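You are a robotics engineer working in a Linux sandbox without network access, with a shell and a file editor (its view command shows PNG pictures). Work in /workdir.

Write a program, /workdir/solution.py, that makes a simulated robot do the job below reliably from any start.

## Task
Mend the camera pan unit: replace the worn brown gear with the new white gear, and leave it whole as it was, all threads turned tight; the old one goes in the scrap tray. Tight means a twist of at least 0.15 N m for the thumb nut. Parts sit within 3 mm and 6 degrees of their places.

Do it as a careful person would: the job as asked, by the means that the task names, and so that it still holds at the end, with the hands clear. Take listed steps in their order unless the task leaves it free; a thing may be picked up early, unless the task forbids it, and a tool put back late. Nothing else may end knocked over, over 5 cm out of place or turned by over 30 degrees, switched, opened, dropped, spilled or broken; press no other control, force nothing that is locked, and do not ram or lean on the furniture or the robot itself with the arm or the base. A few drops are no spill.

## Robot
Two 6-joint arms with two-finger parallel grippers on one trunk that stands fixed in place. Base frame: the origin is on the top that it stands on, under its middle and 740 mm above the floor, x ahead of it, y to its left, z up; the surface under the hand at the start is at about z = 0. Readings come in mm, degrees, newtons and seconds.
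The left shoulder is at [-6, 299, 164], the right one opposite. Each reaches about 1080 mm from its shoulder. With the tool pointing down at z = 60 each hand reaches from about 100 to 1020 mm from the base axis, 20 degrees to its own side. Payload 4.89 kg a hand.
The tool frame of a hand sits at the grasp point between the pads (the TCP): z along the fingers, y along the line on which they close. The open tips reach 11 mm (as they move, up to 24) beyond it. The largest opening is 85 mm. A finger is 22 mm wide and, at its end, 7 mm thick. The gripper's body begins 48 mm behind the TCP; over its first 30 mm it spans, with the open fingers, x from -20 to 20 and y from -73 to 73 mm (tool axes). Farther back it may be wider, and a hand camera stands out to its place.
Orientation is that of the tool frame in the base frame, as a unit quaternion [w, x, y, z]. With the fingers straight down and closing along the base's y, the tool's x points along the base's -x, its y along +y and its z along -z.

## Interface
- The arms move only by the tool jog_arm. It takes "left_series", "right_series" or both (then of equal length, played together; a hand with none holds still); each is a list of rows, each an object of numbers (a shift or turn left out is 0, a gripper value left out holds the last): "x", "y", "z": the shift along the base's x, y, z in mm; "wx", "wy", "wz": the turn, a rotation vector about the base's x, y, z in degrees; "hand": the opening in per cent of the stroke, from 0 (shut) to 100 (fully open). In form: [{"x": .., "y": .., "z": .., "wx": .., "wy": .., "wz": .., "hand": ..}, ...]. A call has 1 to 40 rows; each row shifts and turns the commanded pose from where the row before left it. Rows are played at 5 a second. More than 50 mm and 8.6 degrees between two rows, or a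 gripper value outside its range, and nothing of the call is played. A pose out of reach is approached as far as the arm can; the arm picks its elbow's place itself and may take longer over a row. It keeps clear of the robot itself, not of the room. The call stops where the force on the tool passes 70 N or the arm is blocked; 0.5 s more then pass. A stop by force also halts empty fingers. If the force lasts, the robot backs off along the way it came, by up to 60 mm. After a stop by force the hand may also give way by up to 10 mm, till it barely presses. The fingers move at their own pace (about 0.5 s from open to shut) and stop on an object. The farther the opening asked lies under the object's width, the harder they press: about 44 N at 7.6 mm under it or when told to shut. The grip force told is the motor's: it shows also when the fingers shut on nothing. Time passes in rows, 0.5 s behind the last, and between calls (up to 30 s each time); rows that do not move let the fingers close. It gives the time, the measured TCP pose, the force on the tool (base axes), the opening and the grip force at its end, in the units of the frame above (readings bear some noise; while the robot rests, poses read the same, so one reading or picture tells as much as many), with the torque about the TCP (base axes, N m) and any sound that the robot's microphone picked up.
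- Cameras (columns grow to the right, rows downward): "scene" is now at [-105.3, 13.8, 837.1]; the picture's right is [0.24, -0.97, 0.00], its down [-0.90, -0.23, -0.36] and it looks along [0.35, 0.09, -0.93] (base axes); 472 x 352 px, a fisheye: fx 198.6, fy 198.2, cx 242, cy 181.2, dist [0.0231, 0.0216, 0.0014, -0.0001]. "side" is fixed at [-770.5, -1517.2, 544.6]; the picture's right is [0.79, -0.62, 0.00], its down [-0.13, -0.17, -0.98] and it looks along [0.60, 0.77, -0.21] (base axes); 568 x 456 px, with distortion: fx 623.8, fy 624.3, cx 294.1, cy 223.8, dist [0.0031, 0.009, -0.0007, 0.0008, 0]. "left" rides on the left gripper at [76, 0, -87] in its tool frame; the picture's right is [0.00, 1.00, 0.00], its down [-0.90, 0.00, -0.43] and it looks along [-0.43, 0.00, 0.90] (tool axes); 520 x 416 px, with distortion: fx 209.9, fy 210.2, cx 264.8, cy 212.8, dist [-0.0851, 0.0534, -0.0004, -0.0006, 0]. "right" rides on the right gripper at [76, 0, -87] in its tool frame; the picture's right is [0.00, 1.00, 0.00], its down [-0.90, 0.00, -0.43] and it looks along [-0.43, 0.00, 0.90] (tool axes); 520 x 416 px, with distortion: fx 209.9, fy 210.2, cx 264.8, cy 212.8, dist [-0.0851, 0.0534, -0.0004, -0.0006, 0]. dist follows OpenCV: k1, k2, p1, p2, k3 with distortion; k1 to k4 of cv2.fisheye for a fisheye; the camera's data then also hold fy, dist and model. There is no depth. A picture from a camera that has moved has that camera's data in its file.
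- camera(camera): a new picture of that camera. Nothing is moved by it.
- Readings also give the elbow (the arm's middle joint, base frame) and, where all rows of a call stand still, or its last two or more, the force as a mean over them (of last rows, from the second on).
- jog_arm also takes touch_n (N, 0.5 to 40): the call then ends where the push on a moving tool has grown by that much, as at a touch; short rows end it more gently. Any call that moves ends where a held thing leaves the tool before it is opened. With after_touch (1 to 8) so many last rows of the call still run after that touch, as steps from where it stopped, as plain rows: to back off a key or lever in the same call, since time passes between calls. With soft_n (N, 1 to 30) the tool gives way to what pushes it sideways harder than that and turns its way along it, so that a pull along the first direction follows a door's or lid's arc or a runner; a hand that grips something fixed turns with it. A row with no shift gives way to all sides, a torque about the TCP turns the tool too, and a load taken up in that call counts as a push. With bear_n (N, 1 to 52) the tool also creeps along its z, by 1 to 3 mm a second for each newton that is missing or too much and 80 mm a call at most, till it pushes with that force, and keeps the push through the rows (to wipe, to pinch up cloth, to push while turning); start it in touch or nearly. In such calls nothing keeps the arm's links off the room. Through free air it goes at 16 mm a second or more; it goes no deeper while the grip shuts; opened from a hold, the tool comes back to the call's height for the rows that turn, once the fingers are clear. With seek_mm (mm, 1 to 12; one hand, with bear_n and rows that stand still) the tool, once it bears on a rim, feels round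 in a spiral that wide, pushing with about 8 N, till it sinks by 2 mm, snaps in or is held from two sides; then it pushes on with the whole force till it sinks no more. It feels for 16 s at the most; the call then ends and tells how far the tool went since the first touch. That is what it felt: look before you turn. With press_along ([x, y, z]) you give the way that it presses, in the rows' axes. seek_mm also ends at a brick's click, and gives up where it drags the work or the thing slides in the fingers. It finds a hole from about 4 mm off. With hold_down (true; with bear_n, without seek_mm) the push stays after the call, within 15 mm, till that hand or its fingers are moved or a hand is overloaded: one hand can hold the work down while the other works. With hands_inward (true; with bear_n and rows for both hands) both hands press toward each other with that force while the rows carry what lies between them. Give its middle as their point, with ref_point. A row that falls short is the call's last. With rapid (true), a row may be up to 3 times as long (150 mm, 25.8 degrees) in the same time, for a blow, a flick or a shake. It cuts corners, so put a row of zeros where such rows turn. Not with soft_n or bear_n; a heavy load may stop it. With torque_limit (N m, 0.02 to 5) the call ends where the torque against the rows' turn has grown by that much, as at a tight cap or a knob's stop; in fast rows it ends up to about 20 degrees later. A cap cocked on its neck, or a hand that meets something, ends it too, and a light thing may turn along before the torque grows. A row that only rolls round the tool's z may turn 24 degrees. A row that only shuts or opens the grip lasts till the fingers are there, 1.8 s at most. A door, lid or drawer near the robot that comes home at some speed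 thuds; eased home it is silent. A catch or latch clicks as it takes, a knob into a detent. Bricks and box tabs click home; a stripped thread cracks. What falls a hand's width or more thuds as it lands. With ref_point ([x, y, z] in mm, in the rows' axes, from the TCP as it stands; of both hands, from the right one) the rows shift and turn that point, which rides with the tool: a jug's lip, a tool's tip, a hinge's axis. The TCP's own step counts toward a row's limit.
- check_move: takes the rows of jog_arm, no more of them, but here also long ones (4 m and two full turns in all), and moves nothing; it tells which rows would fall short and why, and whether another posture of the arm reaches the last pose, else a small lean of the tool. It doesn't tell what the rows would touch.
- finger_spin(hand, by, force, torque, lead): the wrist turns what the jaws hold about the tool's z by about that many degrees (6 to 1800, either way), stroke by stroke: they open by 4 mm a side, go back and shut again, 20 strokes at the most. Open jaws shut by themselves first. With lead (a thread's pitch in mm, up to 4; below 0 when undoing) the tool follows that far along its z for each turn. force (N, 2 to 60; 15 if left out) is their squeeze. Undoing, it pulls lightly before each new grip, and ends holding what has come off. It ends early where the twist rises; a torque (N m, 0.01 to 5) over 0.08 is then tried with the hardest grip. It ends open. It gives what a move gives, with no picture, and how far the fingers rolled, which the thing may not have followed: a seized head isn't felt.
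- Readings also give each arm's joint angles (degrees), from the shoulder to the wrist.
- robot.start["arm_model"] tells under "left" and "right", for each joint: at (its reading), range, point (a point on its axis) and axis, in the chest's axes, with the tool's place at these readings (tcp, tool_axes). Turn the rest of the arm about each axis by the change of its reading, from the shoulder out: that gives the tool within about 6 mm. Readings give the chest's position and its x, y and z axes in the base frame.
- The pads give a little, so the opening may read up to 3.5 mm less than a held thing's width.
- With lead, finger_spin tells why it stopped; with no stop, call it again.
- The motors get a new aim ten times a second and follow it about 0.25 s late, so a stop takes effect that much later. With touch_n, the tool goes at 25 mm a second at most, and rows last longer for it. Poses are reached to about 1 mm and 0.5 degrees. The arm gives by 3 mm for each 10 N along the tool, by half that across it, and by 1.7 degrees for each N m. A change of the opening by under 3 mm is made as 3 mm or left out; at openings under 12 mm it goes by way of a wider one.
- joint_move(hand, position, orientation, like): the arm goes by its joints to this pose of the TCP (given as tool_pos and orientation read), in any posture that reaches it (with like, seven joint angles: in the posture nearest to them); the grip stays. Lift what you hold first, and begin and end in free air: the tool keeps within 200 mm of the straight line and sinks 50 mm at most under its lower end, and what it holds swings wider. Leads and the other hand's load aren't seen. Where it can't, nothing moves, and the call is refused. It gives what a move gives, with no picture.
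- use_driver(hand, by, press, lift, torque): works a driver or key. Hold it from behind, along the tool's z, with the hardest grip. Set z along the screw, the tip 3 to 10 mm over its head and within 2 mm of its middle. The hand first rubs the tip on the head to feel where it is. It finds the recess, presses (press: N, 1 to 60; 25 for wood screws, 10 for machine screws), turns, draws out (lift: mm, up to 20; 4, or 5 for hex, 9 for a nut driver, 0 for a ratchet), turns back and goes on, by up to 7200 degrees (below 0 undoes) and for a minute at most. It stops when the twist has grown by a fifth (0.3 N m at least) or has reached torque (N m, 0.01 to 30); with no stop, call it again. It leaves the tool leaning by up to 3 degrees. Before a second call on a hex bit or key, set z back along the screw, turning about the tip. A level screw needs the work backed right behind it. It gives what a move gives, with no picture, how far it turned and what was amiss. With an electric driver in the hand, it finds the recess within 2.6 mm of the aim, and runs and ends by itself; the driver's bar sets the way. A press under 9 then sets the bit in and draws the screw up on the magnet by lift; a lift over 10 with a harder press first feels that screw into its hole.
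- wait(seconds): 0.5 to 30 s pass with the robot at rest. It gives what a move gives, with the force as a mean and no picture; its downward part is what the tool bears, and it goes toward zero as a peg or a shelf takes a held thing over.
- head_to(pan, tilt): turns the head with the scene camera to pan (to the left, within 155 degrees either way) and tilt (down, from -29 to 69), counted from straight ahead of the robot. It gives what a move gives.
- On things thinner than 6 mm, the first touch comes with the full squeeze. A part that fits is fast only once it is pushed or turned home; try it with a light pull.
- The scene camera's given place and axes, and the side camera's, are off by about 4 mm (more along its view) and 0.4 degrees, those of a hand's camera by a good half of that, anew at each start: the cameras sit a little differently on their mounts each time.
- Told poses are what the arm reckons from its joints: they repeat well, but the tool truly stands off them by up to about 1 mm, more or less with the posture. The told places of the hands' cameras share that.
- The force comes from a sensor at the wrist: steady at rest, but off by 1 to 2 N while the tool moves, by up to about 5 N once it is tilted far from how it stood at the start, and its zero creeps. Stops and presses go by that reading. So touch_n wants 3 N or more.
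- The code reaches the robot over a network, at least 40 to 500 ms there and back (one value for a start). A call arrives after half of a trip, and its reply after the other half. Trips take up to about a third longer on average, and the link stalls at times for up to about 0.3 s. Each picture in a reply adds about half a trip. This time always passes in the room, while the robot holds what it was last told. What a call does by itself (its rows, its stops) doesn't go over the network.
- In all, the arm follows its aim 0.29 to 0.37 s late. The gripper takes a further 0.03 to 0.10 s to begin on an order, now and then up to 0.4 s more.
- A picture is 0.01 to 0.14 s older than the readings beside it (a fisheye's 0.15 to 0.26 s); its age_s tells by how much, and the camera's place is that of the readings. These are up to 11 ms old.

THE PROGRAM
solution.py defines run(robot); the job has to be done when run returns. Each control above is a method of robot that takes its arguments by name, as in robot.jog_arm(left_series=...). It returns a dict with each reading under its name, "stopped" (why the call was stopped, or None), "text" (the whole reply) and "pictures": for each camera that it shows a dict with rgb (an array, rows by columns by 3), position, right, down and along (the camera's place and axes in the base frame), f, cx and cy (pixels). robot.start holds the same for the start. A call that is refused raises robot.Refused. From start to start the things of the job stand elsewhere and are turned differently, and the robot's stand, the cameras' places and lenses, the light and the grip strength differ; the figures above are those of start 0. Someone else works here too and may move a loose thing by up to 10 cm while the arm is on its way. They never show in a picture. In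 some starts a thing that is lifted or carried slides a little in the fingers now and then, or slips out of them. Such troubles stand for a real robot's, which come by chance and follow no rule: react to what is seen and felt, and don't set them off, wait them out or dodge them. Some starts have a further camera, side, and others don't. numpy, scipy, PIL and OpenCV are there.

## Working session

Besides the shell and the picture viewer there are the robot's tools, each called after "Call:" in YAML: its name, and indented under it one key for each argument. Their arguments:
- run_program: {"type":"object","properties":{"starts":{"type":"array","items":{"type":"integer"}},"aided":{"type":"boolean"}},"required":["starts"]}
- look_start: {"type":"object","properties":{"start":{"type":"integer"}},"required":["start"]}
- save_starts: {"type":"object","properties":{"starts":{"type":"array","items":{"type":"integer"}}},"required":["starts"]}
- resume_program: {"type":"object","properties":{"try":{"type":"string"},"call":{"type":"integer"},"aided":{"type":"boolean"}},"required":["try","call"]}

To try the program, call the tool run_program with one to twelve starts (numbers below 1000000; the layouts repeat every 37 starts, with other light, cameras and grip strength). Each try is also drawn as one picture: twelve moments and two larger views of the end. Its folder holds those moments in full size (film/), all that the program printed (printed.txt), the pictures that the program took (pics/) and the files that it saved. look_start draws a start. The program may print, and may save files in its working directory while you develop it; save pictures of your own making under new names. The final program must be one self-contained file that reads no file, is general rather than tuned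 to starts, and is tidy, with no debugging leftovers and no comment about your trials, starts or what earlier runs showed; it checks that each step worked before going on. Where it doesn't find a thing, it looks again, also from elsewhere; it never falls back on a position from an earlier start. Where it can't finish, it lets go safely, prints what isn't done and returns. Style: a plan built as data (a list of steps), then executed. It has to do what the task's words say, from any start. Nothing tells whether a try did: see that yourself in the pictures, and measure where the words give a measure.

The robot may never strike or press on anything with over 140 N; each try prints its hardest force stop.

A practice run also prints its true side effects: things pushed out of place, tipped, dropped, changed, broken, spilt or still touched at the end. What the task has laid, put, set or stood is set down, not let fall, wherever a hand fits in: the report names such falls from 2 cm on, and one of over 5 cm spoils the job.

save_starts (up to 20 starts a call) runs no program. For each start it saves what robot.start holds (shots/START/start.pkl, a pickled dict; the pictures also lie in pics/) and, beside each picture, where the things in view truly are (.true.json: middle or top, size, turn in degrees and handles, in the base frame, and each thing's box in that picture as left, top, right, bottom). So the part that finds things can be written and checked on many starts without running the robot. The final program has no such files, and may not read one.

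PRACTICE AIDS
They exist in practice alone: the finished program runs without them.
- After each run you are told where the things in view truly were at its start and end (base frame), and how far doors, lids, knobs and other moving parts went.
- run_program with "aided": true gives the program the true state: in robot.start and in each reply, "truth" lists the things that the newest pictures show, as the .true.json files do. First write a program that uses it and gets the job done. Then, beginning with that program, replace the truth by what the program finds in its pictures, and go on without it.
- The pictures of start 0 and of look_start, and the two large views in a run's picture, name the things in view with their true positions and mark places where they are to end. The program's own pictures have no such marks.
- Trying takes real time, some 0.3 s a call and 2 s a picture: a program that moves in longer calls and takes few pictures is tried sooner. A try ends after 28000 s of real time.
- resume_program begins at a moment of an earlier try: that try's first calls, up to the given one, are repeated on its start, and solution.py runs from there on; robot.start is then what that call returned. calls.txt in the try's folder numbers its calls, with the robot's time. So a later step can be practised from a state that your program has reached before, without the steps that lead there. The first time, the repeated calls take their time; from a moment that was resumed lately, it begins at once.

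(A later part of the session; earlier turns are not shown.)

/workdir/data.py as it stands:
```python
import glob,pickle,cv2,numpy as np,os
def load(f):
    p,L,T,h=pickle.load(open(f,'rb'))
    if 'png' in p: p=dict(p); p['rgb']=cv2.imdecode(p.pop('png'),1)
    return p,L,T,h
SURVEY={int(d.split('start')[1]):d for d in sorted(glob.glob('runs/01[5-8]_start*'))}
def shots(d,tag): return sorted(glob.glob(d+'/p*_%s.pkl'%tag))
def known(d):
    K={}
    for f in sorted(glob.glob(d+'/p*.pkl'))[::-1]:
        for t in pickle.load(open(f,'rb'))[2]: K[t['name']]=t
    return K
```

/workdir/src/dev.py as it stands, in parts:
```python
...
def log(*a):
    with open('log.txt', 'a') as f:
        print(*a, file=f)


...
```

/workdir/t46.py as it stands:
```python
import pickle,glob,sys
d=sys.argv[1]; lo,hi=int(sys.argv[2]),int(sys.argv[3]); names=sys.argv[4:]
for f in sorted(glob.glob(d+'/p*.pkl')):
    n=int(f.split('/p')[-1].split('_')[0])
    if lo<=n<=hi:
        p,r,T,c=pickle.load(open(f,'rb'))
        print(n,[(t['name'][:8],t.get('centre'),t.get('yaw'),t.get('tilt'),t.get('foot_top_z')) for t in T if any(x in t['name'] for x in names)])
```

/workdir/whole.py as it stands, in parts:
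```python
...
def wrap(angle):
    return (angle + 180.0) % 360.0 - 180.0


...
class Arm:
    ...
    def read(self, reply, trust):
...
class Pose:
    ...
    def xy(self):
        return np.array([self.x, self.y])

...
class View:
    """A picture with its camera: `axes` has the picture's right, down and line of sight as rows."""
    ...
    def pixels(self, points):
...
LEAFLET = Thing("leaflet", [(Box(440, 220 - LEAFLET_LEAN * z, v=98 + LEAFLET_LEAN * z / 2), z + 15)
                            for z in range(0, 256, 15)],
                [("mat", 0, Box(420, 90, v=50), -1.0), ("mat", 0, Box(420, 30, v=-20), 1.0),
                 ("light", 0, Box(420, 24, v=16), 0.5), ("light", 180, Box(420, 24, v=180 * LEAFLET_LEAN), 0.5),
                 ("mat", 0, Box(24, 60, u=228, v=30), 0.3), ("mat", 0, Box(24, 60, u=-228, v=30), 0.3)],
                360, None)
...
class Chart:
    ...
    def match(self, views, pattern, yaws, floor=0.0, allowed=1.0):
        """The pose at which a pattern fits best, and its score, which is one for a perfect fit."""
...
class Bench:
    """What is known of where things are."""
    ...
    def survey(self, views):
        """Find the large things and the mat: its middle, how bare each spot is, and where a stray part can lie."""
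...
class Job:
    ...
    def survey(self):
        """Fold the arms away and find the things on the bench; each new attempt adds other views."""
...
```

View /workdir/runs/042_start10/film.png

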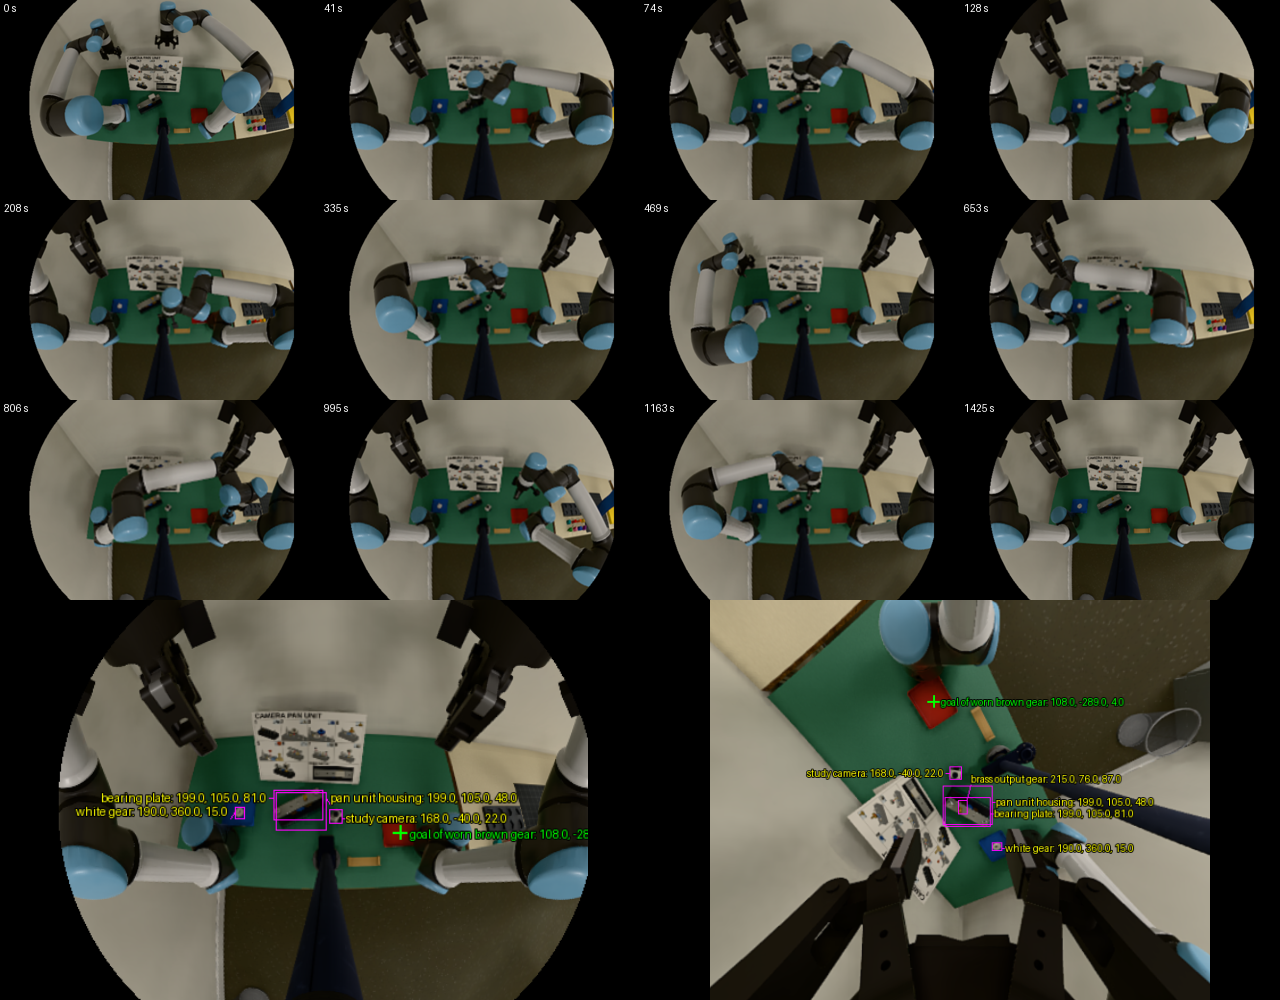

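```bash
cd /workdir && cat > t52.py <<'EOF'
# crops of a named thing from the saved pictures: t52.py out name dir:lo:hi:n ...
import sys,glob,pickle,cv2,numpy as np
import whole as W
out,name=sys.argv[1:3]; tiles=[]
H=int(sys.argv[3])
for spec in sys.argv[4:]:
    d,lo,hi,n=spec.split(':'); got=0
    for f in sorted(glob.glob('runs/'+d+'/p*.pkl'),key=lambda f:int(f.split('/p')[-1].split('_')[0])):
        k=int(f.split('/p')[-1].split('_')[0])
        if not int(lo)<=k<=int(hi): continue
        p,r,T,c=pickle.load(open(f,'rb'))
        t=[t for t in T if name in t['name']]
        if not t or c=='scene': continue
        p['rgb']=cv2.imdecode(p['png'],1); v=W.View(p)
        x,y=v.pixels(np.array(t[0]['centre'],float)).astype(int)
        if not(H<x<520-H and H<y<230): continue
        i=p['rgb'][y-H:y+H,x-H:x+H,::-1].astype(np.float32)
        i=np.clip(255*(i/np.percentile(i,99.5))**0.6,0,255).astype(np.uint8)
        i=cv2.resize(i,(240,240),interpolation=cv2.INTER_CUBIC)
        cv2.putText(i,'%s #%d t%s y%s'%(d[4:],k,t[0].get('tilt'),t[0].get('yaw')),(2,12),0,0.42,(0,255,255),1)
        tiles.append(i); got+=1
        if got==int(n): break
while len(tiles)%5: tiles.append(0*tiles[0])
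cv2.imwrite(out,np.vstack([np.hstack(tiles[k:k+5]) for k in range(0,len(tiles),5)]))
EOF
python3 t52.py v/cam.png study 40 042_start10:40:400:5 042_start17:60:400:5 042_start6:45:70:3 042_start8:500:900:4 042_start13:50:500:3; python3 - <<'EOF'
import pickle,glob
f=sorted(glob.glob('/workdir/runs/042_start10/p1*.pkl'))[0]
print([t for t in pickle.load(open(f,'rb'))[2] if 'study' in t['name'] or 'plate' in t['name']])
EOF
```

```text
[{'name': 'bearing plate', 'centre': [199.0, 105.0, 81.0], 'size': [184.0, 40.0, 6.0], 'yaw': -62.0, 'tilt': 0, 'foot_top_z': [78.0, 84.0]}, {'name': 'study camera', 'centre': [168.0, -40.0, 22.0], 'size': [44.0, 44.0, 43.0], 'yaw': -40.0, 'tilt': 90, 'foot_top_z': [0.0, 44.0]}, {'name': 'plate rest', 'centre': [-5.0, -140.0, 9.0], 'size': [122.0, 34.0, 18.0], 'yaw': -90.0, 'tilt': 0, 'foot_top_z': [0.0, 18.0]}]
```

View /workdir/v/cam.png

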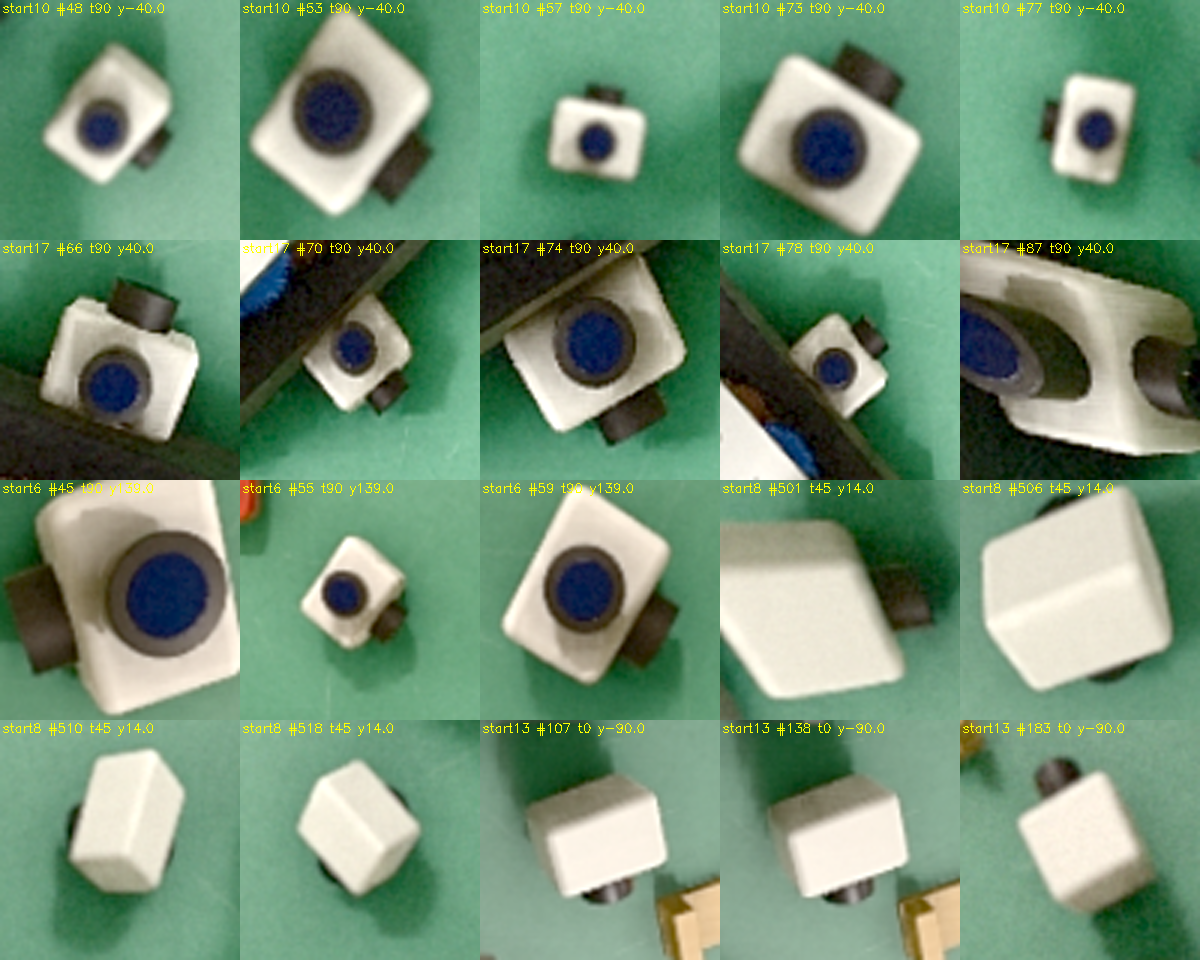

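```bash
cd /workdir && awk '/DROP/{f=1} f' runs/042_start4/log.txt | grep -v "picture\|share\|match\|outline" | sed -e 's/ M\[[^]]*\]//; s/jog_ //' | cut -c1-170 | head -64; head -14 runs/042_start4/log.txt | grep "survey  "
```

```text
  DROP bearing plate [319.8, -149.7, 184.6] row {'x': 0, 'y': -30, 'z': 0}
     T bearing plate [317.0, -88.0, 3.0] -99.0 0 [0.0, 6.0]
     T bearing plate [317.0, -88.0, 3.0] -99.0 0 [0.0, 6.0]
  !! park  Trouble('the bearing plate slipped out of the fingers')
  !! take_off bearing plate Trouble('the bearing plate slipped out of the fingers')
== recover 
  #104 517s l [319.8, -149.7, 184.6] yaw -113.3 F[0.0, 0.3, -0.2] w14.0  
== take_off bearing plate
== take bearing plate
  #106 521s l [249.6, -119.7, 185.1] yaw 156.5 F[0.4, 0.0, -0.2] w14.0  
  #107 522s l [249.7, -120.1, 135.3] yaw 156.5 F[-0.1, 0.2, 0.1] w14.0  
  #110 524s l [249.5, -120.1, 184.6] yaw 156.5 F[-0.1, 0.2, -0.8] w14.0  
  #111 530s l [389.6, -180.2, 279.9] yaw -23.1 F[-0.2, -0.1, -0.6] w14.0  
  #114 534s l [392.4, -98.3, 185.8] yaw -8.4 F[0.5, -0.1, -0.2] w14.0  
  #115 535s l [392.6, -98.5, 134.9] yaw -8.5 F[0.0, -0.3, -0.1] w14.0  
   > find bearing plate (317.79 -86.76 yaw -99.06 z 0.0)
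     T bearing plate [317.0, -88.0, 3.0] -99.0 0 [0.0, 6.0]
  #118 537s l [392.5, -98.7, 185.0] yaw -8.5 F[0.1, -0.2, -0.5] w14.0  
  #119 541s l [306.6, -155.5, 184.7] yaw -99.1 F[0.3, 0.2, -0.5] w54.9  
  #120 549s l [306.4, -156.0, 23.0] yaw -99.1 F[0.1, 0.2, -0.3] w54.9 {'touch_n': 5.0} 
   > straddle bearing plate (0.0, 23.5, 0.0, False, 70.0)
  #121 551s l [306.3, -156.0, 22.9] yaw -99.1 F[0.1, 0.4, 1.1] w40.0  
  #122 553s l [306.7, -155.8, 184.1] yaw -99.1 F[0.1, 0.0, -1.9] w40.0  
  #124 555s l [200.3, -100.2, 184.7] yaw -105.0 F[0.2, -0.5, -1.4] w40.0  
  #125 558s l [99.9, 140.2, 184.1] yaw -60.0 F[0.1, -0.2, -1.3] w40.0  
  #126 559s l [100.1, 140.5, 38.6] yaw -60.0 F[0.2, -0.2, -1.2] w40.0  
  #127 562s l [100.3, 140.1, 22.9] yaw -60.0 F[0.0, 0.0, 0.3] w40.0 {'touch_n': 3.5} stopped in row 11 (left hand): TOUCH
  #128 563s l [100.3, 140.1, 22.8] yaw -60.0 F[-0.2, 0.2, 0.0] w55.6  
  #129 565s l [100.2, 140.3, 185.0] yaw -60.0 F[-0.1, 0.1, -0.4] w55.6  
  #131 569s l [166.8, 177.9, 184.4] yaw 30.1 F[0.2, -0.4, -0.6] w55.6  
  #132 570s l [166.2, 177.8, 134.8] yaw 30.1 F[-0.1, -0.2, -0.3] w55.6  
  #135 572s l [165.7, 178.2, 185.1] yaw 30.1 F[0.0, 0.3, -0.4] w55.6  
  #136 578s l [33.7, 103.1, 280.4] yaw -149.9 F[0.1, -0.2, -0.8] w55.6  
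  #139 583s l [29.2, 135.1, 184.8] yaw -120.0 F[0.2, -0.1, -0.2] w55.6  
  #140 584s l [29.5, 134.7, 135.0] yaw -120.1 F[0.4, 0.0, 0.2] w55.6  
   > find bearing plate (65.78 200.28 yaw -59.93 z 0.0)
     T bearing plate [65.0, 200.0, 3.0] -60.0 0 [0.0, 6.0]
  #143 586s l [29.4, 135.2, 184.9] yaw -120.1 F[0.3, 0.2, -0.6] w55.6  
  #144 589s l [100.8, 139.9, 185.1] yaw -59.8 F[-0.1, 0.1, -0.3] w55.6  
  #145 597s l [100.8, 140.0, 23.5] yaw -60.1 F[0.2, 0.1, 0.1] w55.6 {'touch_n': 5.0} 
   > straddle bearing plate (0.0, 23.5, 0.0, False, 70.0)
  #146 599s l [100.7, 140.0, 23.5] yaw -60.1 F[0.2, 0.2, -0.5] w40.0  
  #147 601s l [100.4, 140.4, 184.5] yaw -60.1 F[0.2, -0.1, -1.7] w40.0  
  #149 603s l [100.4, 140.4, 184.5] yaw -60.1 F[-0.1, 0.0, -1.6] w40.0  
  #150 604s l [99.8, 140.3, 38.7] yaw -60.1 F[-0.1, -0.1, -1.2] w40.0  
  #151 607s l [100.1, 140.0, 23.8] yaw -60.1 F[0.2, 0.4, 0.0] w40.0 {'touch_n': 3.5} stopped in row 10 (left hand): TOUCH
  #152 608s l [100.1, 140.0, 23.7] yaw -60.1 F[0.2, 0.4, -0.3] w55.6  
  #153 610s l [99.9, 140.2, 184.5] yaw -60.1 F[0.1, 0.1, -0.5] w55.6  
  #155 614s l [166.3, 177.9, 184.8] yaw 29.9 F[-0.3, -0.3, -0.6] w55.6  
  #156 616s l [166.1, 177.9, 135.1] yaw 30.1 F[0.1, 0.1, 0.0] w55.6  
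  #159 618s l [165.7, 177.9, 184.6] yaw 30.0 F[0.3, 0.1, -0.7] w55.6  
  #160 624s l [33.2, 103.2, 279.8] yaw -150.2 F[0.3, 0.1, -0.3] w55.6  
  #163 628s l [26.9, 137.3, 185.0] yaw -120.2 F[0.4, -0.3, -0.2] w55.6  
  #164 629s l [26.3, 137.4, 135.1] yaw -120.3 F[0.0, 0.0, -0.4] w55.6  
   > find bearing plate (66.02 199.40 yaw -59.87 z 0.0)
     T bearing plate [65.0, 200.0, 3.0] -60.0 0 [0.0, 6.0]
  #167 631s l [26.2, 137.4, 184.7] yaw -119.8 F[0.1, 0.3, -0.9] w55.6  
  #168 634s l [101.2, 139.2, 184.8] yaw -59.6 F[-0.1, 0.0, -0.4] w55.6  
  #169 642s l [101.5, 139.3, 23.0] yaw -60.1 F[0.4, -0.1, 0.2] w55.6 {'touch_n': 5.0} 
   > straddle bearing plate (0.0, 23.5, 0.0, False, 70.0)
  #170 644s l [101.4, 139.4, 23.0] yaw -60.1 F[0.0, 0.2, -0.2] w40.0  
  #171 646s l [101.0, 139.2, 184.3] yaw -60.1 F[0.3, -0.1, -1.9] w40.0  
  #173 648s l [100.1, 140.1, 184.0] yaw -60.1 F[0.2, 0.0, -1.7] w40.0  
  #174 650s l [100.3, 140.2, 38.6] yaw -60.1 F[-0.1, 0.2, -1.0] w40.0  
   > survey  [('robot', '(0.00 0.00 yaw 0.00 z 0.0)'), ('pan unit', '(240.00 0.00 yaw -84.00 z 0.0)'), ('leaflet', '(425.00 35.00 yaw -88.00 z 0.0)'), ('spares tray', '(230.00 210.00 yaw 100.00 z 0.0)'), ('scrap tray', '(155.00 -265.00 yaw 100.00 z 0.0)'), ('new white gear', '(230.00 210.00 yaw 100.00 z 4.0)')]
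```

```bash
cd /workdir && awk '/DROP bearing/{n++} n>=1' runs/042_start6/log.txt | grep "DROP\|^==\|!!\|   > \|     T bear\|match" | cut -c1-150 | uniq | head -70
```

```text
  DROP bearing plate [320.7, 240.6, 132.8] row {'x': 0, 'y': 0, 'z': 26}
     T bearing plate [316.0, 239.0, 21.0] -88.0 0 [18.0, 24.0]
  !! take bearing plate Trouble('the bearing plate slipped out of the fingers')
  !! put_on bearing plate Trouble('the bearing plate slipped out of the fingers')
== recover 
== put_on bearing plate
     match (216.19 51.74 yaw -130.12 z 0.0) score 0.94
   > find pan unit (216.08 51.60 yaw -130.09 z 0.0)
== take bearing plate
     match (315.70 230.60 yaw -90.40 z 0.0) score 0.76
     match (315.70 235.60 yaw -85.40 z 0.0) score 0.79
     match (315.70 230.60 yaw -85.40 z 0.0) score 0.77
     match (315.70 268.10 yaw -90.40 z 0.0) score 0.68
     match (315.70 265.60 yaw -90.40 z 0.0) score 0.68
     match (318.20 205.60 yaw 94.60 z 0.0) score 0.67
     match (318.20 208.10 yaw 94.60 z 0.0) score 0.68
     match (315.70 310.60 yaw 89.60 z 0.0) score 0.66
     match (315.70 305.60 yaw 89.60 z 0.0) score 0.65
     match (320.70 163.10 yaw -85.40 z 0.0) score 0.62
     match (320.70 168.10 yaw -85.40 z 0.0) score 0.61
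     match (310.70 330.60 yaw 94.60 z 0.0) score 0.61
     match (313.20 313.10 yaw 94.60 z 0.0) score 0.63
     match (215.00 277.50 yaw 74.60 z 0.0) score 0.63
     match (220.00 260.00 yaw 74.60 z 0.0) score 0.31
     match (322.50 142.50 yaw -85.40 z 0.0) score 0.58
     match (315.00 352.50 yaw 89.60 z 0.0) score 0.58
     match (70.00 502.50 yaw 19.60 z 0.0) score 0.53
     match (217.50 -92.50 yaw -155.40 z 0.0) score 0.50
     match (275.00 297.50 yaw -170.40 z 0.0) score 0.58
     match (55.00 615.00 yaw -0.40 z 0.0) score 0.64
     match (77.50 615.00 yaw -0.40 z 0.0) score 0.64
     match (177.50 617.50 yaw 179.60 z 0.0) score 0.63
     match (322.50 142.50 yaw -85.40 z 0.0) score 0.52
     match (25.00 -55.00 yaw -20.40 z 0.0) score 0.40
  !! find bearing plate OutOfReach('the bearing plate is not to be found')
     T bearing plate [316.0, 239.0, 21.0] -88.0 0 [18.0, 24.0]
  !! take bearing plate OutOfReach('the bearing plate is not to be found')
  !! put_on bearing plate OutOfReach('the bearing plate is not to be found')
== recover 
== put_on bearing plate
== withdraw 
     match (216.08 51.60 yaw -130.09 z 0.0) score 0.93
   > find pan unit (215.73 52.10 yaw -130.14 z 0.0)
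== take bearing plate
     match (315.70 230.60 yaw -90.40 z 0.0) score 0.74
     match (315.70 235.60 yaw -85.40 z 0.0) score 0.78
     match (315.70 230.60 yaw -85.40 z 0.0) score 0.74
     match (315.70 258.10 yaw -90.40 z 0.0) score 0.66
     match (315.70 240.60 yaw -90.40 z 0.0) score 0.66
     match (313.20 310.60 yaw 94.60 z 0.0) score 0.65
     match (313.20 308.10 yaw 94.60 z 0.0) score 0.64
     match (318.20 215.60 yaw -85.40 z 0.0) score 0.64
     match (315.70 233.10 yaw -85.40 z 0.0) score 0.75
     match (320.70 163.10 yaw -85.40 z 0.0) score 0.62
     match (320.70 168.10 yaw -85.40 z 0.0) score 0.61
     match (313.20 278.10 yaw 94.60 z 0.0) score 0.61
     match (315.70 260.60 yaw 94.60 z 0.0) score 0.63
     match (165.00 215.00 yaw 159.60 z 0.0) score 0.60
     match (312.50 332.50 yaw 94.60 z 0.0) score 0.63
     match (312.50 315.00 yaw 94.60 z 0.0) score 0.62
     match (310.00 352.50 yaw 94.60 z 0.0) score 0.58
     match (330.00 322.50 yaw 84.60 z 0.0) score 0.58
     match (242.50 -122.50 yaw -105.40 z 0.0) score 0.46
     match (220.00 297.50 yaw 74.60 z 0.0) score 0.60
     match (225.00 280.00 yaw 74.60 z 0.0) score 0.31
     match (212.50 277.50 yaw 79.60 z 0.0) score 0.60
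     match (322.50 142.50 yaw -85.40 z 0.0) score 0.53
     match (217.50 -87.50 yaw -150.40 z 0.0) score 0.53
  !! find bearing plate OutOfReach('the bearing plate is not to be found')
     T bearing plate [316.0, 239.0, 21.0] -88.0 0 [18.0, 24.0]
```

```bash
cd /workdir && awk '/== put_on thumb nut at the output/{f=1} f' runs/042_start15/log.txt | grep -v "picture\|match\|outline\|pan unit" | sed -e 's/ M\[[^]]*\]//; s/jog_ //; s/stops so far[^|]*//' | cut -c1-210 | head -48
```

```text
== put_on thumb nut at the output end
  #447 1224s r [268.6, 31.7, 175.0] yaw -0.6 F[-0.8, 1.0, 0.4] w0.0  
== take thumb nut at the output end
  #450 1226s r [290.8, -157.3, 185.1] yaw -29.7 F[-0.7, 0.9, 0.5] w0.0  
  #451 1228s r [291.1, -157.5, 135.2] yaw -29.8 F[-0.8, 0.6, 0.6] w0.0  
     share blue 0.00
     share red 0.00
   > find thumb nut at the output end (221.70 -117.67 yaw -149.90 z 0.0)
     T thumb nut [193.0, 112.0, 92.0] -141.0 0 [83.0, 101.0]
     T thumb nut [222.0, -119.0, 11.0] -169.0 90 [-3.0, 24.0]
  #454 1230s r [290.6, -157.5, 185.1] yaw -29.8 F[-1.0, 0.8, 0.3] w0.0  
  #455 1233s r [222.5, -118.1, 184.6] yaw 70.0 F[-0.5, 0.5, 0.6] w33.9  
  #456 1241s r [222.5, -117.8, 27.6] yaw 70.0 F[-1.0, 0.6, 0.7] w33.9 {'touch_n': 5.0} 
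   > straddle thumb nut at the output end (220.0, 27.6, 0.0, True, 0.0)
  #457 1242s r [222.5, -117.9, 27.6] yaw 70.0 F[-1.4, 0.6, 1.0] w24.2  
  #458 1244s r [221.7, -118.7, 184.6] yaw 70.0 F[-0.8, 0.5, -0.2] w24.2  
== fit thumb nut at the output end
  #460 1246s r [191.0, -47.3, 184.6] yaw 82.1 F[-0.7, 0.5, 0.2] w24.2  
  #461 1247s r [191.9, -44.8, 184.5] yaw 89.6 F[-0.8, 0.6, 0.2] w24.2  
  #462 1248s r [191.5, -45.0, 144.2] yaw 89.5 F[-0.8, 1.2, 0.2] w24.2  
  #463 1249s r [191.6, -44.9, 140.5] yaw 89.5 F[-1.0, 0.6, 0.5] w24.2  
  #464 1252s r [191.6, -44.7, 122.9] yaw 89.5 F[-0.7, 0.6, 1.4] w24.2 {'touch_n': 3.5} stopped in row 14 (right hand): TOUCH
  #465 1270s r [191.4, -45.2, 122.8] yaw 90.0 F[-2.9, 0.5, 4.7] w24.2 {'bear_n': 5, 'seek_mm': 4} the right tool went since the first touch: [-0.2, -0.6, -0.1]
  #466 1271s r [191.8, -45.4, 123.0] yaw 89.5 F[-0.5, 0.9, 1.5] w24.2 {'touch_n': 3.5} stopped in row 2 (right hand): TOUCH
  #467 1288s r [195.4, -43.9, 122.5] yaw 89.5 F[6.2, 2.6, 6.8] w24.2 {'bear_n': 5, 'seek_mm': 4} the right tool went since the first touch: [3.7, 1.5, -0.3]
  #468 1290s r [194.6, -44.1, 122.8] yaw 89.5 F[0.2, 1.2, 2.2] w24.2 {'touch_n': 3.5} stopped in row 2 (right hand): TOUCH
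  #469 1307s r [193.0, -50.4, 122.6] yaw 89.4 F[1.3, 2.3, 5.8] w24.2 {'bear_n': 5, 'seek_mm': 4} the right tool went since the first touch: [0.2, -5.7, -0.3]
  #470 1308s r [192.3, -50.3, 122.6] yaw 89.4 F[-0.1, 1.0, 1.4] w24.2 {'touch_n': 3.5} stopped in row 2 (right hand): TOUCH
  #471 1318s r [191.7, -55.6, 111.0] yaw 89.4 F[-0.8, 0.6, 1.2] w24.2 {'bear_n': 5, 'seek_mm': 4} the right tool went since the first touch: [-0.4, -5.2, -11.6] | stopped in row 2 (right hand): it sank and bear
  #472 1320s r [191.7, -55.5, 111.0] yaw 89.4 F[-1.1, 1.0, 1.2] w24.2 {'touch_n': 3.5} stopped in row 3 (right hand): TOUCH
  #473 1321s r [191.7, -55.5, 110.9] yaw 89.4 F[-1.0, 0.9, 0.5] w33.5  
  #474 1323s r [191.5, -55.8, 185.1] yaw 89.4 F[-0.9, 0.9, 0.0] w33.5  
  #476 1326s r [116.1, 34.4, 174.6] yaw 179.5 F[-0.6, 0.6, 0.4] w33.5  
     share grey 0.95
== tighten thumb nut at the output end
== put_on thumb nut at the output end
  #479 1328s r [116.4, 35.1, 174.9] yaw 179.5 F[-0.8, 1.0, 0.7] w33.5  
     share grey 0.96
  #482 1330s r [191.2, -44.3, 184.2] yaw 179.5 F[-1.2, 1.3, 0.6] w33.5  
  #483 1334s r [191.4, -44.7, 123.8] yaw 179.5 F[-0.3, 0.5, 1.8] w33.5 {'touch_n': 5.0} stopped in row 15 (right hand): TOUCH
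  !! straddle thumb nut at the output end Trouble('the fingers met something on their way down to the thumb nut at the output end')
  !! tighten thumb nut at the output end Trouble('the fingers met something on their way down to the thumb nut at the output end')
== recover 
  #484 1335s r [191.4, -44.7, 123.8] yaw 179.5 F[-0.8, 1.1, 0.9] w47.6  
  #485 1337s r [191.6, -44.6, 185.1] yaw 179.5 F[-0.8, 0.9, 0.2] w47.6  
== tighten thumb nut at the output end
== put_on thumb nut at the output end
  #487 1338s r [115.7, 34.5, 174.8] yaw 179.2 F[-1.0, 0.8, 0.7] w47.6  
```

```bash
cd /workdir && python3 t46.py runs/042_start2 0 900 study | awk '{k=$0; sub(/^[0-9]+ /,"",k); if(k!=p && k!="[]"){print; p=k}}' | cut -c1-120 | head -20; awk '/== put_on study/{f=1} f' runs/042_start2/log.txt | grep "^==\|!!\|   > \|     T study\|seek\|bear_n" | sed -e 's/ M\[[^]]*\]//; s/jog_ //; s/stops so far[^|]*//' | cut -c1-170 | head -30; awk '/DROP bearing/{n++} n>=2' runs/042_start6/log.txt | grep "!!\|   > f.*bear\|   > st\|shift\|     T bear\|bear_n" | sed -e 's/ M\[[^]]*\]//; s/jog_ //'| cut -c1-150 | uniq | tail -42
```

```text
6 [('study ca', [132.0, -146.0, 123.0], -104.0, 0, [101.0, 144.0])]
40 [('study ca', [237.0, -139.0, 22.0], -124.0, 0, [0.0, 43.0])]
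56 [('study ca', [237.0, -138.0, 22.0], -125.0, 0, [0.0, 43.0])]
81 [('study ca', [235.0, -138.0, 22.0], -120.0, 0, [0.0, 43.0])]
132 [('study ca', [243.0, -130.0, 19.0], -115.0, 45, [-16.0, 53.0])]
255 [('study ca', [244.0, -128.0, 19.0], -116.0, 45, [-16.0, 53.0])]
698 [('study ca', [430.0, 53.0, -718.0], 23.0, 90, [-740.0, -696.0])]
== put_on study camera
   > find pan unit (143.87 -114.25 yaw -103.70 z 0.0)
== take study camera
  !! find study camera OutOfReach('the study camera is not to be found')
     T study camera [244.0, -128.0, 19.0] -116.0 45 [-16.0, 53.0]
  !! take study camera OutOfReach('the study camera is not to be found')
  !! put_on study camera OutOfReach('the study camera is not to be found')
== recover 
== put_on study camera
== withdraw 
   > find pan unit (143.97 -114.29 yaw -103.52 z 0.0)
== take study camera
   > find study camera (242.53 -125.01 yaw -117.28 z 0.0)
     T study camera [244.0, -128.0, 19.0] -116.0 45 [-16.0, 53.0]
   > straddle study camera (90.0, 38.0, 0.0, True, 0.0)
== fit study camera
  #691 1972s r [135.5, -145.3, 144.0] yaw -13.6 F[-5.9, -3.7, 21.2] w43.9 {'bear_n': 20} 
  #692 1989s r [133.5, -145.6, 144.5] yaw -14.3 F[2.0, 0.2, 5.4] w43.9 {'bear_n': 22, 'seek_mm': 3} the right tool went since the first touch: [-2.5, -0.1, 0.1] | 
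  !! fit study camera Trouble('the study camera does not go down its pin')
  !! put_on study camera Trouble('the study camera does not go down its pin')
== recover 
== put_on study camera
   > find pan unit (143.19 -114.41 yaw -103.41 z 0.0)
== take study camera
   > find pan unit (143.20 -114.39 yaw -103.40 z 0.0)
   > straddle study camera (90.0, 38.0, 0.0, True, 0.0)
  !! take study camera Trouble('the fingers did not close on the study camera')
  !! put_on study camera Trouble('the fingers did not close on the study camera')
== recover 
== put_on study camera
     T bearing plate [314.0, 239.0, 21.0] -88.0 0 [18.0, 24.0]
  !! take bearing plate Trouble('the bearing plate slipped out of the fingers')
  !! put_on bearing plate Trouble('the bearing plate slipped out of the fingers')
   > find bearing plate (312.30 230.64 yaw -88.32 z 0.0)
     T bearing plate [314.0, 239.0, 21.0] -88.0 0 [18.0, 24.0]
   > straddle bearing plate (0.0, 23.5, 0.0, True, 0.0)
   > plate_shift  0.0
  #678 1703s l [215.9, 51.4, 117.1] yaw -130.2 F[0.2, 0.5, 1.5] w39.4 {'bear_n': 4, 'soft_n': 1} 
  #680 1708s l [215.5, 51.5, 116.6] yaw -130.3 F[0.9, 0.2, 2.0] w39.4 {'bear_n': 4, 'soft_n': 1} 
  #682 1712s l [216.2, 51.2, 115.7] yaw -130.3 F[-0.1, 0.9, 4.1] w39.4 {'bear_n': 5, 'soft_n': 1} 
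  #684 1718s l [216.2, 51.8, 112.0] yaw -130.5 F[-0.3, 0.4, 4.6] w39.4 {'bear_n': 6, 'soft_n': 1} 
  #686 1722s l [216.0, 51.8, 112.0] yaw -130.3 F[0.1, 0.6, 7.2] w39.4 {'bear_n': 7, 'soft_n': 1} 
  #688 1727s l [215.9, 51.9, 112.0] yaw -130.5 F[1.6, -0.7, 6.5] w39.4 {'bear_n': 8, 'soft_n': 1} 
  !! fit bearing plate Trouble('the bearing plate does not go down its pin')
  !! put_on bearing plate Trouble('the bearing plate does not go down its pin')
   > straddle bearing plate (0.0, 10.0, 0.0, True, 0.0)
   > plate_shift  0.0
  #714 1782s l [215.5, 51.9, 97.9] yaw -130.3 F[-0.2, 0.7, 2.7] w40.1 {'bear_n': 4, 'soft_n': 1} 
  #716 1787s l [215.3, 52.0, 97.8] yaw -130.3 F[-0.1, 1.0, 2.5] w40.1 {'bear_n': 4, 'soft_n': 1} 
  #718 1792s l [215.3, 52.1, 97.7] yaw -130.3 F[0.2, 0.5, 2.8] w40.5 {'bear_n': 5, 'soft_n': 1} 
  #720 1796s l [214.9, 53.0, 96.9] yaw -130.3 F[-0.7, 4.2, 6.5] w40.1 {'bear_n': 6, 'soft_n': 1} 
  #722 1801s l [214.4, 54.2, 92.9] yaw -130.3 F[-1.0, 1.9, 5.7] w40.1 {'bear_n': 7, 'soft_n': 1} 
  #724 1806s l [213.9, 54.5, 92.1] yaw -130.3 F[-0.5, 0.4, 5.3] w40.5 {'bear_n': 8, 'soft_n': 1} 
  !! fit bearing plate Trouble('the bearing plate does not go down its pin')
  !! put_on bearing plate Trouble('the bearing plate does not go down its pin')
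   > straddle bearing plate (0.0, 10.0, 0.0, True, 0.0)
  !! take bearing plate Trouble('the fingers did not close on the bearing plate')
  !! put_on bearing plate Trouble('the fingers did not close on the bearing plate')
```

```bash
cd /workdir && cat > t53.py <<'EOF'
import glob,re,collections,numpy as np
S=collections.defaultdict(list)
for f in glob.glob('runs/0[34]*/log.txt'):
    if int(f[5:8])<33: continue
    L=open(f).read().split('\n')
    for i,l in enumerate(L):
        m=re.match(r'   > find (.*) \(([-\d.]+) ([-\d.]+) yaw \S+ z ([\d.]+)\)',l)
        if m and 'outline' in L[i-1] and 'unit' not in m[1]:
            sh=float(L[i-1].split()[-1]); xy=np.array([float(m[2]),float(m[3])])
            sc=[x for x in L[i-5:i] if 'match' in x]; sc=float(sc[0].split()[-1]) if sc else 0
            ts=[re.search(r'\[([-\d.]+), ([-\d.]+), ([-\d.]+)\] (\S+) (\d+) \[([-\d.]+)',x) for x in L[i+1:i+3] if x.startswith('     T')]
            ts=[t for t in ts if t and np.hypot(float(t[1])-xy[0],float(t[2])-xy[1])<25]
            if ts:
                t=ts[0]; ok=int(t[5]) in (0,1,180) and abs(float(t[6])-float(m[4]))<3
                S[m[1][:11],ok].append((sh,sc,f[5:-8],int(t[5])))
for k in sorted(S):
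    v=sorted(S[k]); print(k,len(v),[x for x in v[:5]] if k[1] else v[::-1][:8], 'p10',v[len(v)//10][0])
EOF
python3 t53.py; sed -n 1,60p mock.py
```

```text
('bearing pla', False) 5 [(0.92, 0.91, '042_start15', 2), (0.65, 0.82, '042_start21', 6), (0.63, 0.78, '042_start8', 7), (0.52, 0.77, '042_start6', 0), (0.52, 0.74, '042_start6', 0)] p10 0.52
('bearing pla', True) 74 [(0.58, 0.71, '042_start2', 180), (0.84, 0.85, '042_start19', 0), (0.86, 0.81, '042_start19', 0), (0.9, 0.93, '042_start8', 0), (0.92, 0.89, '042_start15', 0)] p10 0.92
('blue gear', True) 68 [(0.75, 0.87, '034_start9', 0), (0.75, 0.87, '034_start9', 0), (0.75, 0.87, '034_start9', 0), (0.75, 0.87, '034_start9', 0), (0.75, 0.87, '034_start9', 0)] p10 0.75
('brass outpu', True) 56 [(0.96, 0.96, '042_start23', 0), (1.0, 0.98, '035_start36', 0), (1.0, 0.98, '036_start208', 0), (1.0, 0.98, '036_start209', 0), (1.0, 0.99, '033_start19', 0)] p10 1.0
('new white g', True) 57 [(1.0, 0.95, '036_start208', 0), (1.0, 0.95, '036_start210', 0), (1.0, 0.95, '036_start210', 0), (1.0, 0.95, '038_start222', 0), (1.0, 0.96, '033_start19', 0)] p10 1.0
('spacer', True) 54 [(1.0, 0.97, '035_start36', 180), (1.0, 0.98, '035_start36', 180), (1.0, 0.98, '035_start36', 180), (1.0, 0.98, '036_start209', 0), (1.0, 0.99, '033_start19', 0)] p10 1.0
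('study camer', False) 3 [(1.0, 0.73, '042_start6', 90), (1.0, 0.73, '042_start6', 90), (0.56, 0.75, '042_start2', 45)] p10 0.56
('study camer', True) 51 [(1.0, 0.92, '036_start205', 0), (1.0, 0.96, '036_start211', 0), (1.0, 0.97, '035_start30', 0), (1.0, 0.98, '036_start206', 0), (1.0, 0.98, '038_start232', 0)] p10 1.0
('thumb nut a', False) 1 [(0.58, 0.98, '042_start15', 90)] p10 0.58
('thumb nut a', True) 115 [(0.88, 0.89, '035_start36', 0), (0.88, 0.89, '035_start36', 0), (0.88, 0.89, '035_start36', 0), (0.88, 0.9, '035_start36', 0), (0.92, 0.88, '035_start36', 0)] p10 1.0
('worn brown ', False) 3 [(0.5, 0.95, '034_start33', 28), (0.5, 0.92, '034_start33', 28), (0.46, 0.91, '034_start33', 28)] p10 0.46
('worn brown ', True) 49 [(0.75, 0.99, '033_start19', 0), (0.79, 1.0, '035_start30', 0), (0.79, 1.0, '036_start208', 0), (0.83, 0.99, '035_start36', 0), (0.83, 0.99, '038_start229', 0)] p10 0.83
"""Planning test without the simulator: perfect arm, surveyed bench, no contact."""
import sys,whole
from ov import *
from multiprocessing import Pool
import io,contextlib
class Refused(Exception): pass
class Rob:
    Refused=Refused
    def __init__(s,d):
        s.d=d; s.P={}
        L=load(shots(d,'scene')[0])[1]
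        s.start=dict(L,arm_model={"left": {"point": [[60, 420]]}, "right": {"point": [[60, -420]]}})
        for h in('left','right'):
            q=L[h+'_orientation']; s.P[h]=[np.array(L[h+'_tool_pos'],float),Rotation.from_quat([*q[1:],q[0]]),85.]
        s.trace=[]; s.floor=-99; s.t=0
    def reply(s,stopped=None):
        o=dict(stopped=stopped,text='snap')
        for h,(p,R,w) in s.P.items():
            q=R.as_quat(); o.update({h+'_tool_pos':p.tolist(),h+'_orientation':[q[3],*q[:3]],h+'_wrist_force':[0,0,0],h+'_grip_width':w})
        return o
    def jog_arm(s,**k):
        h='left' if 'left_series' in k else 'right'; P=s.P[h]
        for r in k[h+'_series']:
            P[0]=P[0]+[r['x'],r['y'],r['z']]; P[1]=Rotation.from_rotvec([r['wx'],r['wy'],r['wz']],degrees=True)*P[1]
            if 'hand' in r: P[2]=r['hand']*.85
            s.t+=.2; s.watch(h,P)
        s.t+=.8
        return s.reply()
    def check_move(s,**k): return dict(text='')
    def head_to(s,**k): pass
    def finger_spin(s,**k): return s.reply('come off torque asked for')
    def camera(s,camera): return dict(pictures={camera:load(shots(s.d,{'scene':'scene','left':'idleL','right':'idleR'}[camera])[0])[0]})
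def one(a):
    st,blind=a
    r=Rob(SURVEY[st]); K=known(SURVEY[st]); notes=[]; job=Job(r); r.job=job; worst={}
    def watch(h,P):
        hand=job.hands[h=='right']
        if job.hand is not hand or P[0][2]>470: return
        M=P[1].as_matrix(); yaw=np.degrees(np.arctan2(-M[1,0],-M[0,0]))
        if not hand.spans(P[0]): worst['span']=worst.get('span',0)+1
        ign=[t for t in job.bench.seated]+[UNIT]+[t for t in job.bench.poses if isinstance(t,Part)] if P[0][2]<170 else []
        g=job.bench.room(hand.discs(P[0][None],np.array([yaw]),P[2],hand.hold if P[0][2]>170 else None),ign)[0]
        if g<worst.get('room',(99,))[0]: worst['room']=(round(g,1),P[0].round().tolist(),r.step)
    r.watch=watch
    def find(self,thing):
        pose=self.bench.poses[thing]
        self.look(thing,pose,TRAVEL-10 if thing is UNIT or thing.outline is None else 135.)
        return pose
    def grip(self,hold): r.P[self.side][2]=self.width=hold.width; self.hold=hold
    def feel(self,z,step=2): self.lift_to(z+6); return True
    Hand.find=find; Hand.grip=grip; Hand.feel_down=feel; Hand.feel_top=lambda s,p:s.rise() or True; Hand.plate_shift=lambda s:0.
    Hand.picture=lambda s:None
    u=K['pan unit housing']; U=Pose(*u['centre'][:2],u['yaw'])
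    Bench.recognise=lambda s,v,t,p,r:U
    whole.fit_outline=lambda v,t,p,x=0:(p,1); whole.fit_mount=lambda vs,t,p:(notes.append('cal%d'%len(vs)),(np.zeros(7),p))[1]; whole.colour_share=lambda *a:1
    use=Job.use; seq=[]
    out=io.StringIO()
    with contextlib.redirect_stdout(out):
        for step in PLAN:
            r.step=describe(step)
```

```bash
cd /workdir && cat ov.py | head -50; cat > t54.py <<'EOF'
from ov import *
import whole
class R: start=None
for st in range(37):
    d=SURVEY[st]
    views=[View(load(shots(d,n)[0])[0]) for n in ('scene','idleL','idleR')]
    b=Bench(); b.survey([v for v in views if v.usable])
    mat=b.bare>0; X=b.chart.points[...,0]; Y=b.chart.points[0,:,1]
    far=np.where(mat,X,-999).max(0); near=np.where(mat,X,999).min(0)
    L=b.poses[LEAFLET]
    sel=(np.abs(Y-L.y)>300)&(np.abs(Y-b.middle)<560)
    print(st,'mid',b.middle,'leaf %d %d %d'%(L.x,L.y,wrap(L.yaw)),'far',np.percentile(far[sel],[10,50,90]).round(),'L/R',np.median(far[sel&(Y>L.y)]) if (sel&(Y>L.y)).any() else None,np.median(far[sel&(Y<L.y)]),'near',np.median(near[np.abs(Y)<250]))
EOF
python3 t54.py
```

```text
from whole import *
import whole
from data import *
np.set_printoptions(precision=2,suppress=True,linewidth=200,floatmode='fixed')
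def hv(f,m=np.zeros(7)):
    p,L,T,h=load(f); v=HandView(p,np.array(L[h+'_tool_pos']),np.array(m)); v.L,v.T,v.h=L,T,h; return v
def rect(v,pose,z,hu,hvv,sc=5,gamma=0.55,outline=None,reach=2.5):
    U,V=np.meshgrid(np.arange(-hu,hu,1/sc),np.arange(hvv,-hvv,-1/sc))
    im=np.nan_to_num(v.sample(pose.place(np.stack([U,V,0*U+z],-1))))
    im=(255*(im/255)**gamma).astype(np.uint8)[...,::-1].copy()
    if outline is not None:
        for p in outline.outline: cv2.circle(im,(int((p[0]+hu)*sc),int((hvv-p[1])*sc)),1,(0,255,255),-1)
        pieces,rays=find_edges(v,outline,pose,reach)
        for p in pose.local(v.on_plane(rays,pieces[:,2]+pose.z)): cv2.circle(im,(int((p[0]+hu)*sc),int((hvv-p[1])*sc)),1,(0,0,255),-1)
    return im
def grid(ims,cols,out='v/a.png'):
    h=max(i.shape[0] for i in ims); w=max(i.shape[1] for i in ims)
    ims=[np.pad(i,((0,h-i.shape[0]),(0,w-i.shape[1]),(0,0))) for i in ims]
    while len(ims)%cols: ims.append(ims[0]*0)
    cv2.imwrite(out,np.vstack([np.hstack(ims[i:i+cols]) for i in range(0,len(ims),cols)]))
def pic(d,n): return glob.glob(d+'/p%03d_*.pkl'%n)[0]
0 mid -20.0 leaf 380 5 -92 far [640.00 640.00 640.00] L/R 640.0 640.0 near -50.0
1 mid 30.0 leaf 410 -10 -96 far [635.00 640.00 645.00] L/R 640.0 635.0 near -55.0
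2 mid -115.0 leaf 305 -30 -92 far [535.00 540.00 540.00] L/R 540.0 540.0 near -155.0
3 mid -60.0 leaf 385 -50 -84 far [640.00 640.00 645.00] L/R 640.0 645.0 near -50.0
4 mid 30.0 leaf 425 35 -88 far [640.00 645.00 645.00] L/R 645.0 645.0 near -50.0
5 mid -15.0 leaf 395 -45 -92 far [640.00 640.00 645.00] L/R 640.0 640.0 near -50.0
6 mid -15.0 leaf 360 -75 -96 far [635.00 640.00 640.00] L/R 635.0 640.0 near -55.0
7 mid -55.0 leaf 355 30 -96 far [590.00 590.00 595.00] L/R 595.0 590.0 near -105.0
8 mid -110.0 leaf 405 -145 -96 far [645.00 645.00 650.00] L/R 645.0 645.0 near -55.0
9 mid -20.0 leaf 405 -120 -84 far [640.00 645.00 650.00] L/R 645.0 640.0 near -55.0
10 mid 30.0 leaf 325 75 -92 far [585.00 590.00 590.00] L/R 590.0 590.0 near -105.0
11 mid -20.0 leaf 375 -85 -88 far [635.00 640.00 644.00] L/R 640.0 635.0 near -55.0
12 mid -20.0 leaf 410 50 -92 far [635.00 638.00 640.00] L/R 635.0 640.0 near -55.0
13 mid -20.0 leaf 340 -80 -92 far [645.00 650.00 650.00] L/R 650.0 645.0 near -55.0
14 mid -120.0 leaf 375 -200 -96 far [640.00 645.00 645.00] L/R 645.0 645.0 near -50.0
15 mid 30.0 leaf 390 75 -76 far [635.00 640.00 645.00] L/R 640.0 640.0 near -55.0
16 mid 20.0 leaf -100 75 92 far [350.00 355.00 360.00] L/R 355.0 355.0 near -105.0
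17 mid -15.0 leaf 400 -70 -96 far [645.00 650.00 655.00] L/R 650.0 650.0 near -50.0
18 mid -25.0 leaf 375 -105 -84 far [635.00 640.00 645.00] L/R 635.0 645.0 near -55.0
19 mid -25.0 leaf 390 30 -76 far [640.00 640.00 645.00] L/R 645.0 640.0 near -55.0
20 mid 115.0 leaf -100 110 88 far [350.00 355.00 360.00] L/R 355.0 350.0 near -335.0
21 mid -25.0 leaf 355 -55 -96 far [630.00 635.00 635.00] L/R 635.0 635.0 near -55.0
22 mid -20.0 leaf 410 85 -96 far [645.00 650.00 655.00] L/R 655.0 645.0 near -55.0
23 mid -65.0 leaf 400 -75 -96 far [635.00 640.00 640.00] L/R 635.0 640.0 near -60.0
24 mid 25.0 leaf 370 -75 -92 far [595.00 600.00 605.00] L/R 600.0 600.0 near -100.0
25 mid -115.0 leaf 375 -230 -88 far [630.00 640.00 645.00] L/R 640.0 645.0 near -50.0
26 mid -15.0 leaf 315 -20 -96 far [640.00 640.00 645.00] L/R 640.0 640.0 near -55.0
27 mid -65.0 leaf 305 -25 -96 far [585.00 595.00 595.00] L/R 590.0 595.0 near -105.0
28 mid -20.0 leaf 405 -130 -92 far [635.00 635.00 640.00] L/R 635.0 635.0 near -55.0
29 mid -25.0 leaf 375 5 -80 far [645.00 645.00 645.00] L/R 645.0 645.0 near -50.0
30 mid -115.0 leaf 345 -160 -88 far [635.00 640.00 645.00] L/R 640.0 645.0 near -55.0
31 mid -15.0 leaf 395 0 -84 far [635.00 640.00 645.00] L/R 640.0 640.0 near -55.0
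32 mid -15.0 leaf 365 -50 -88 far [640.00 640.00 645.00] L/R 640.0 645.0 near -55.0
33 mid -20.0 leaf 375 40 -88 far [635.00 635.00 640.00] L/R 640.0 635.0 near -55.0
34 mid -20.0 leaf 345 -125 -76 far [640.00 645.00 650.00] L/R 650.0 640.0 near -50.0
35 mid -115.0 leaf 365 -245 -92 far [635.00 640.00 640.00] L/R 635.0 640.0 near -55.0
36 mid 30.0 leaf 360 90 -88 far [630.00 635.00 640.00] L/R 640.0 635.0 near -60.0
```

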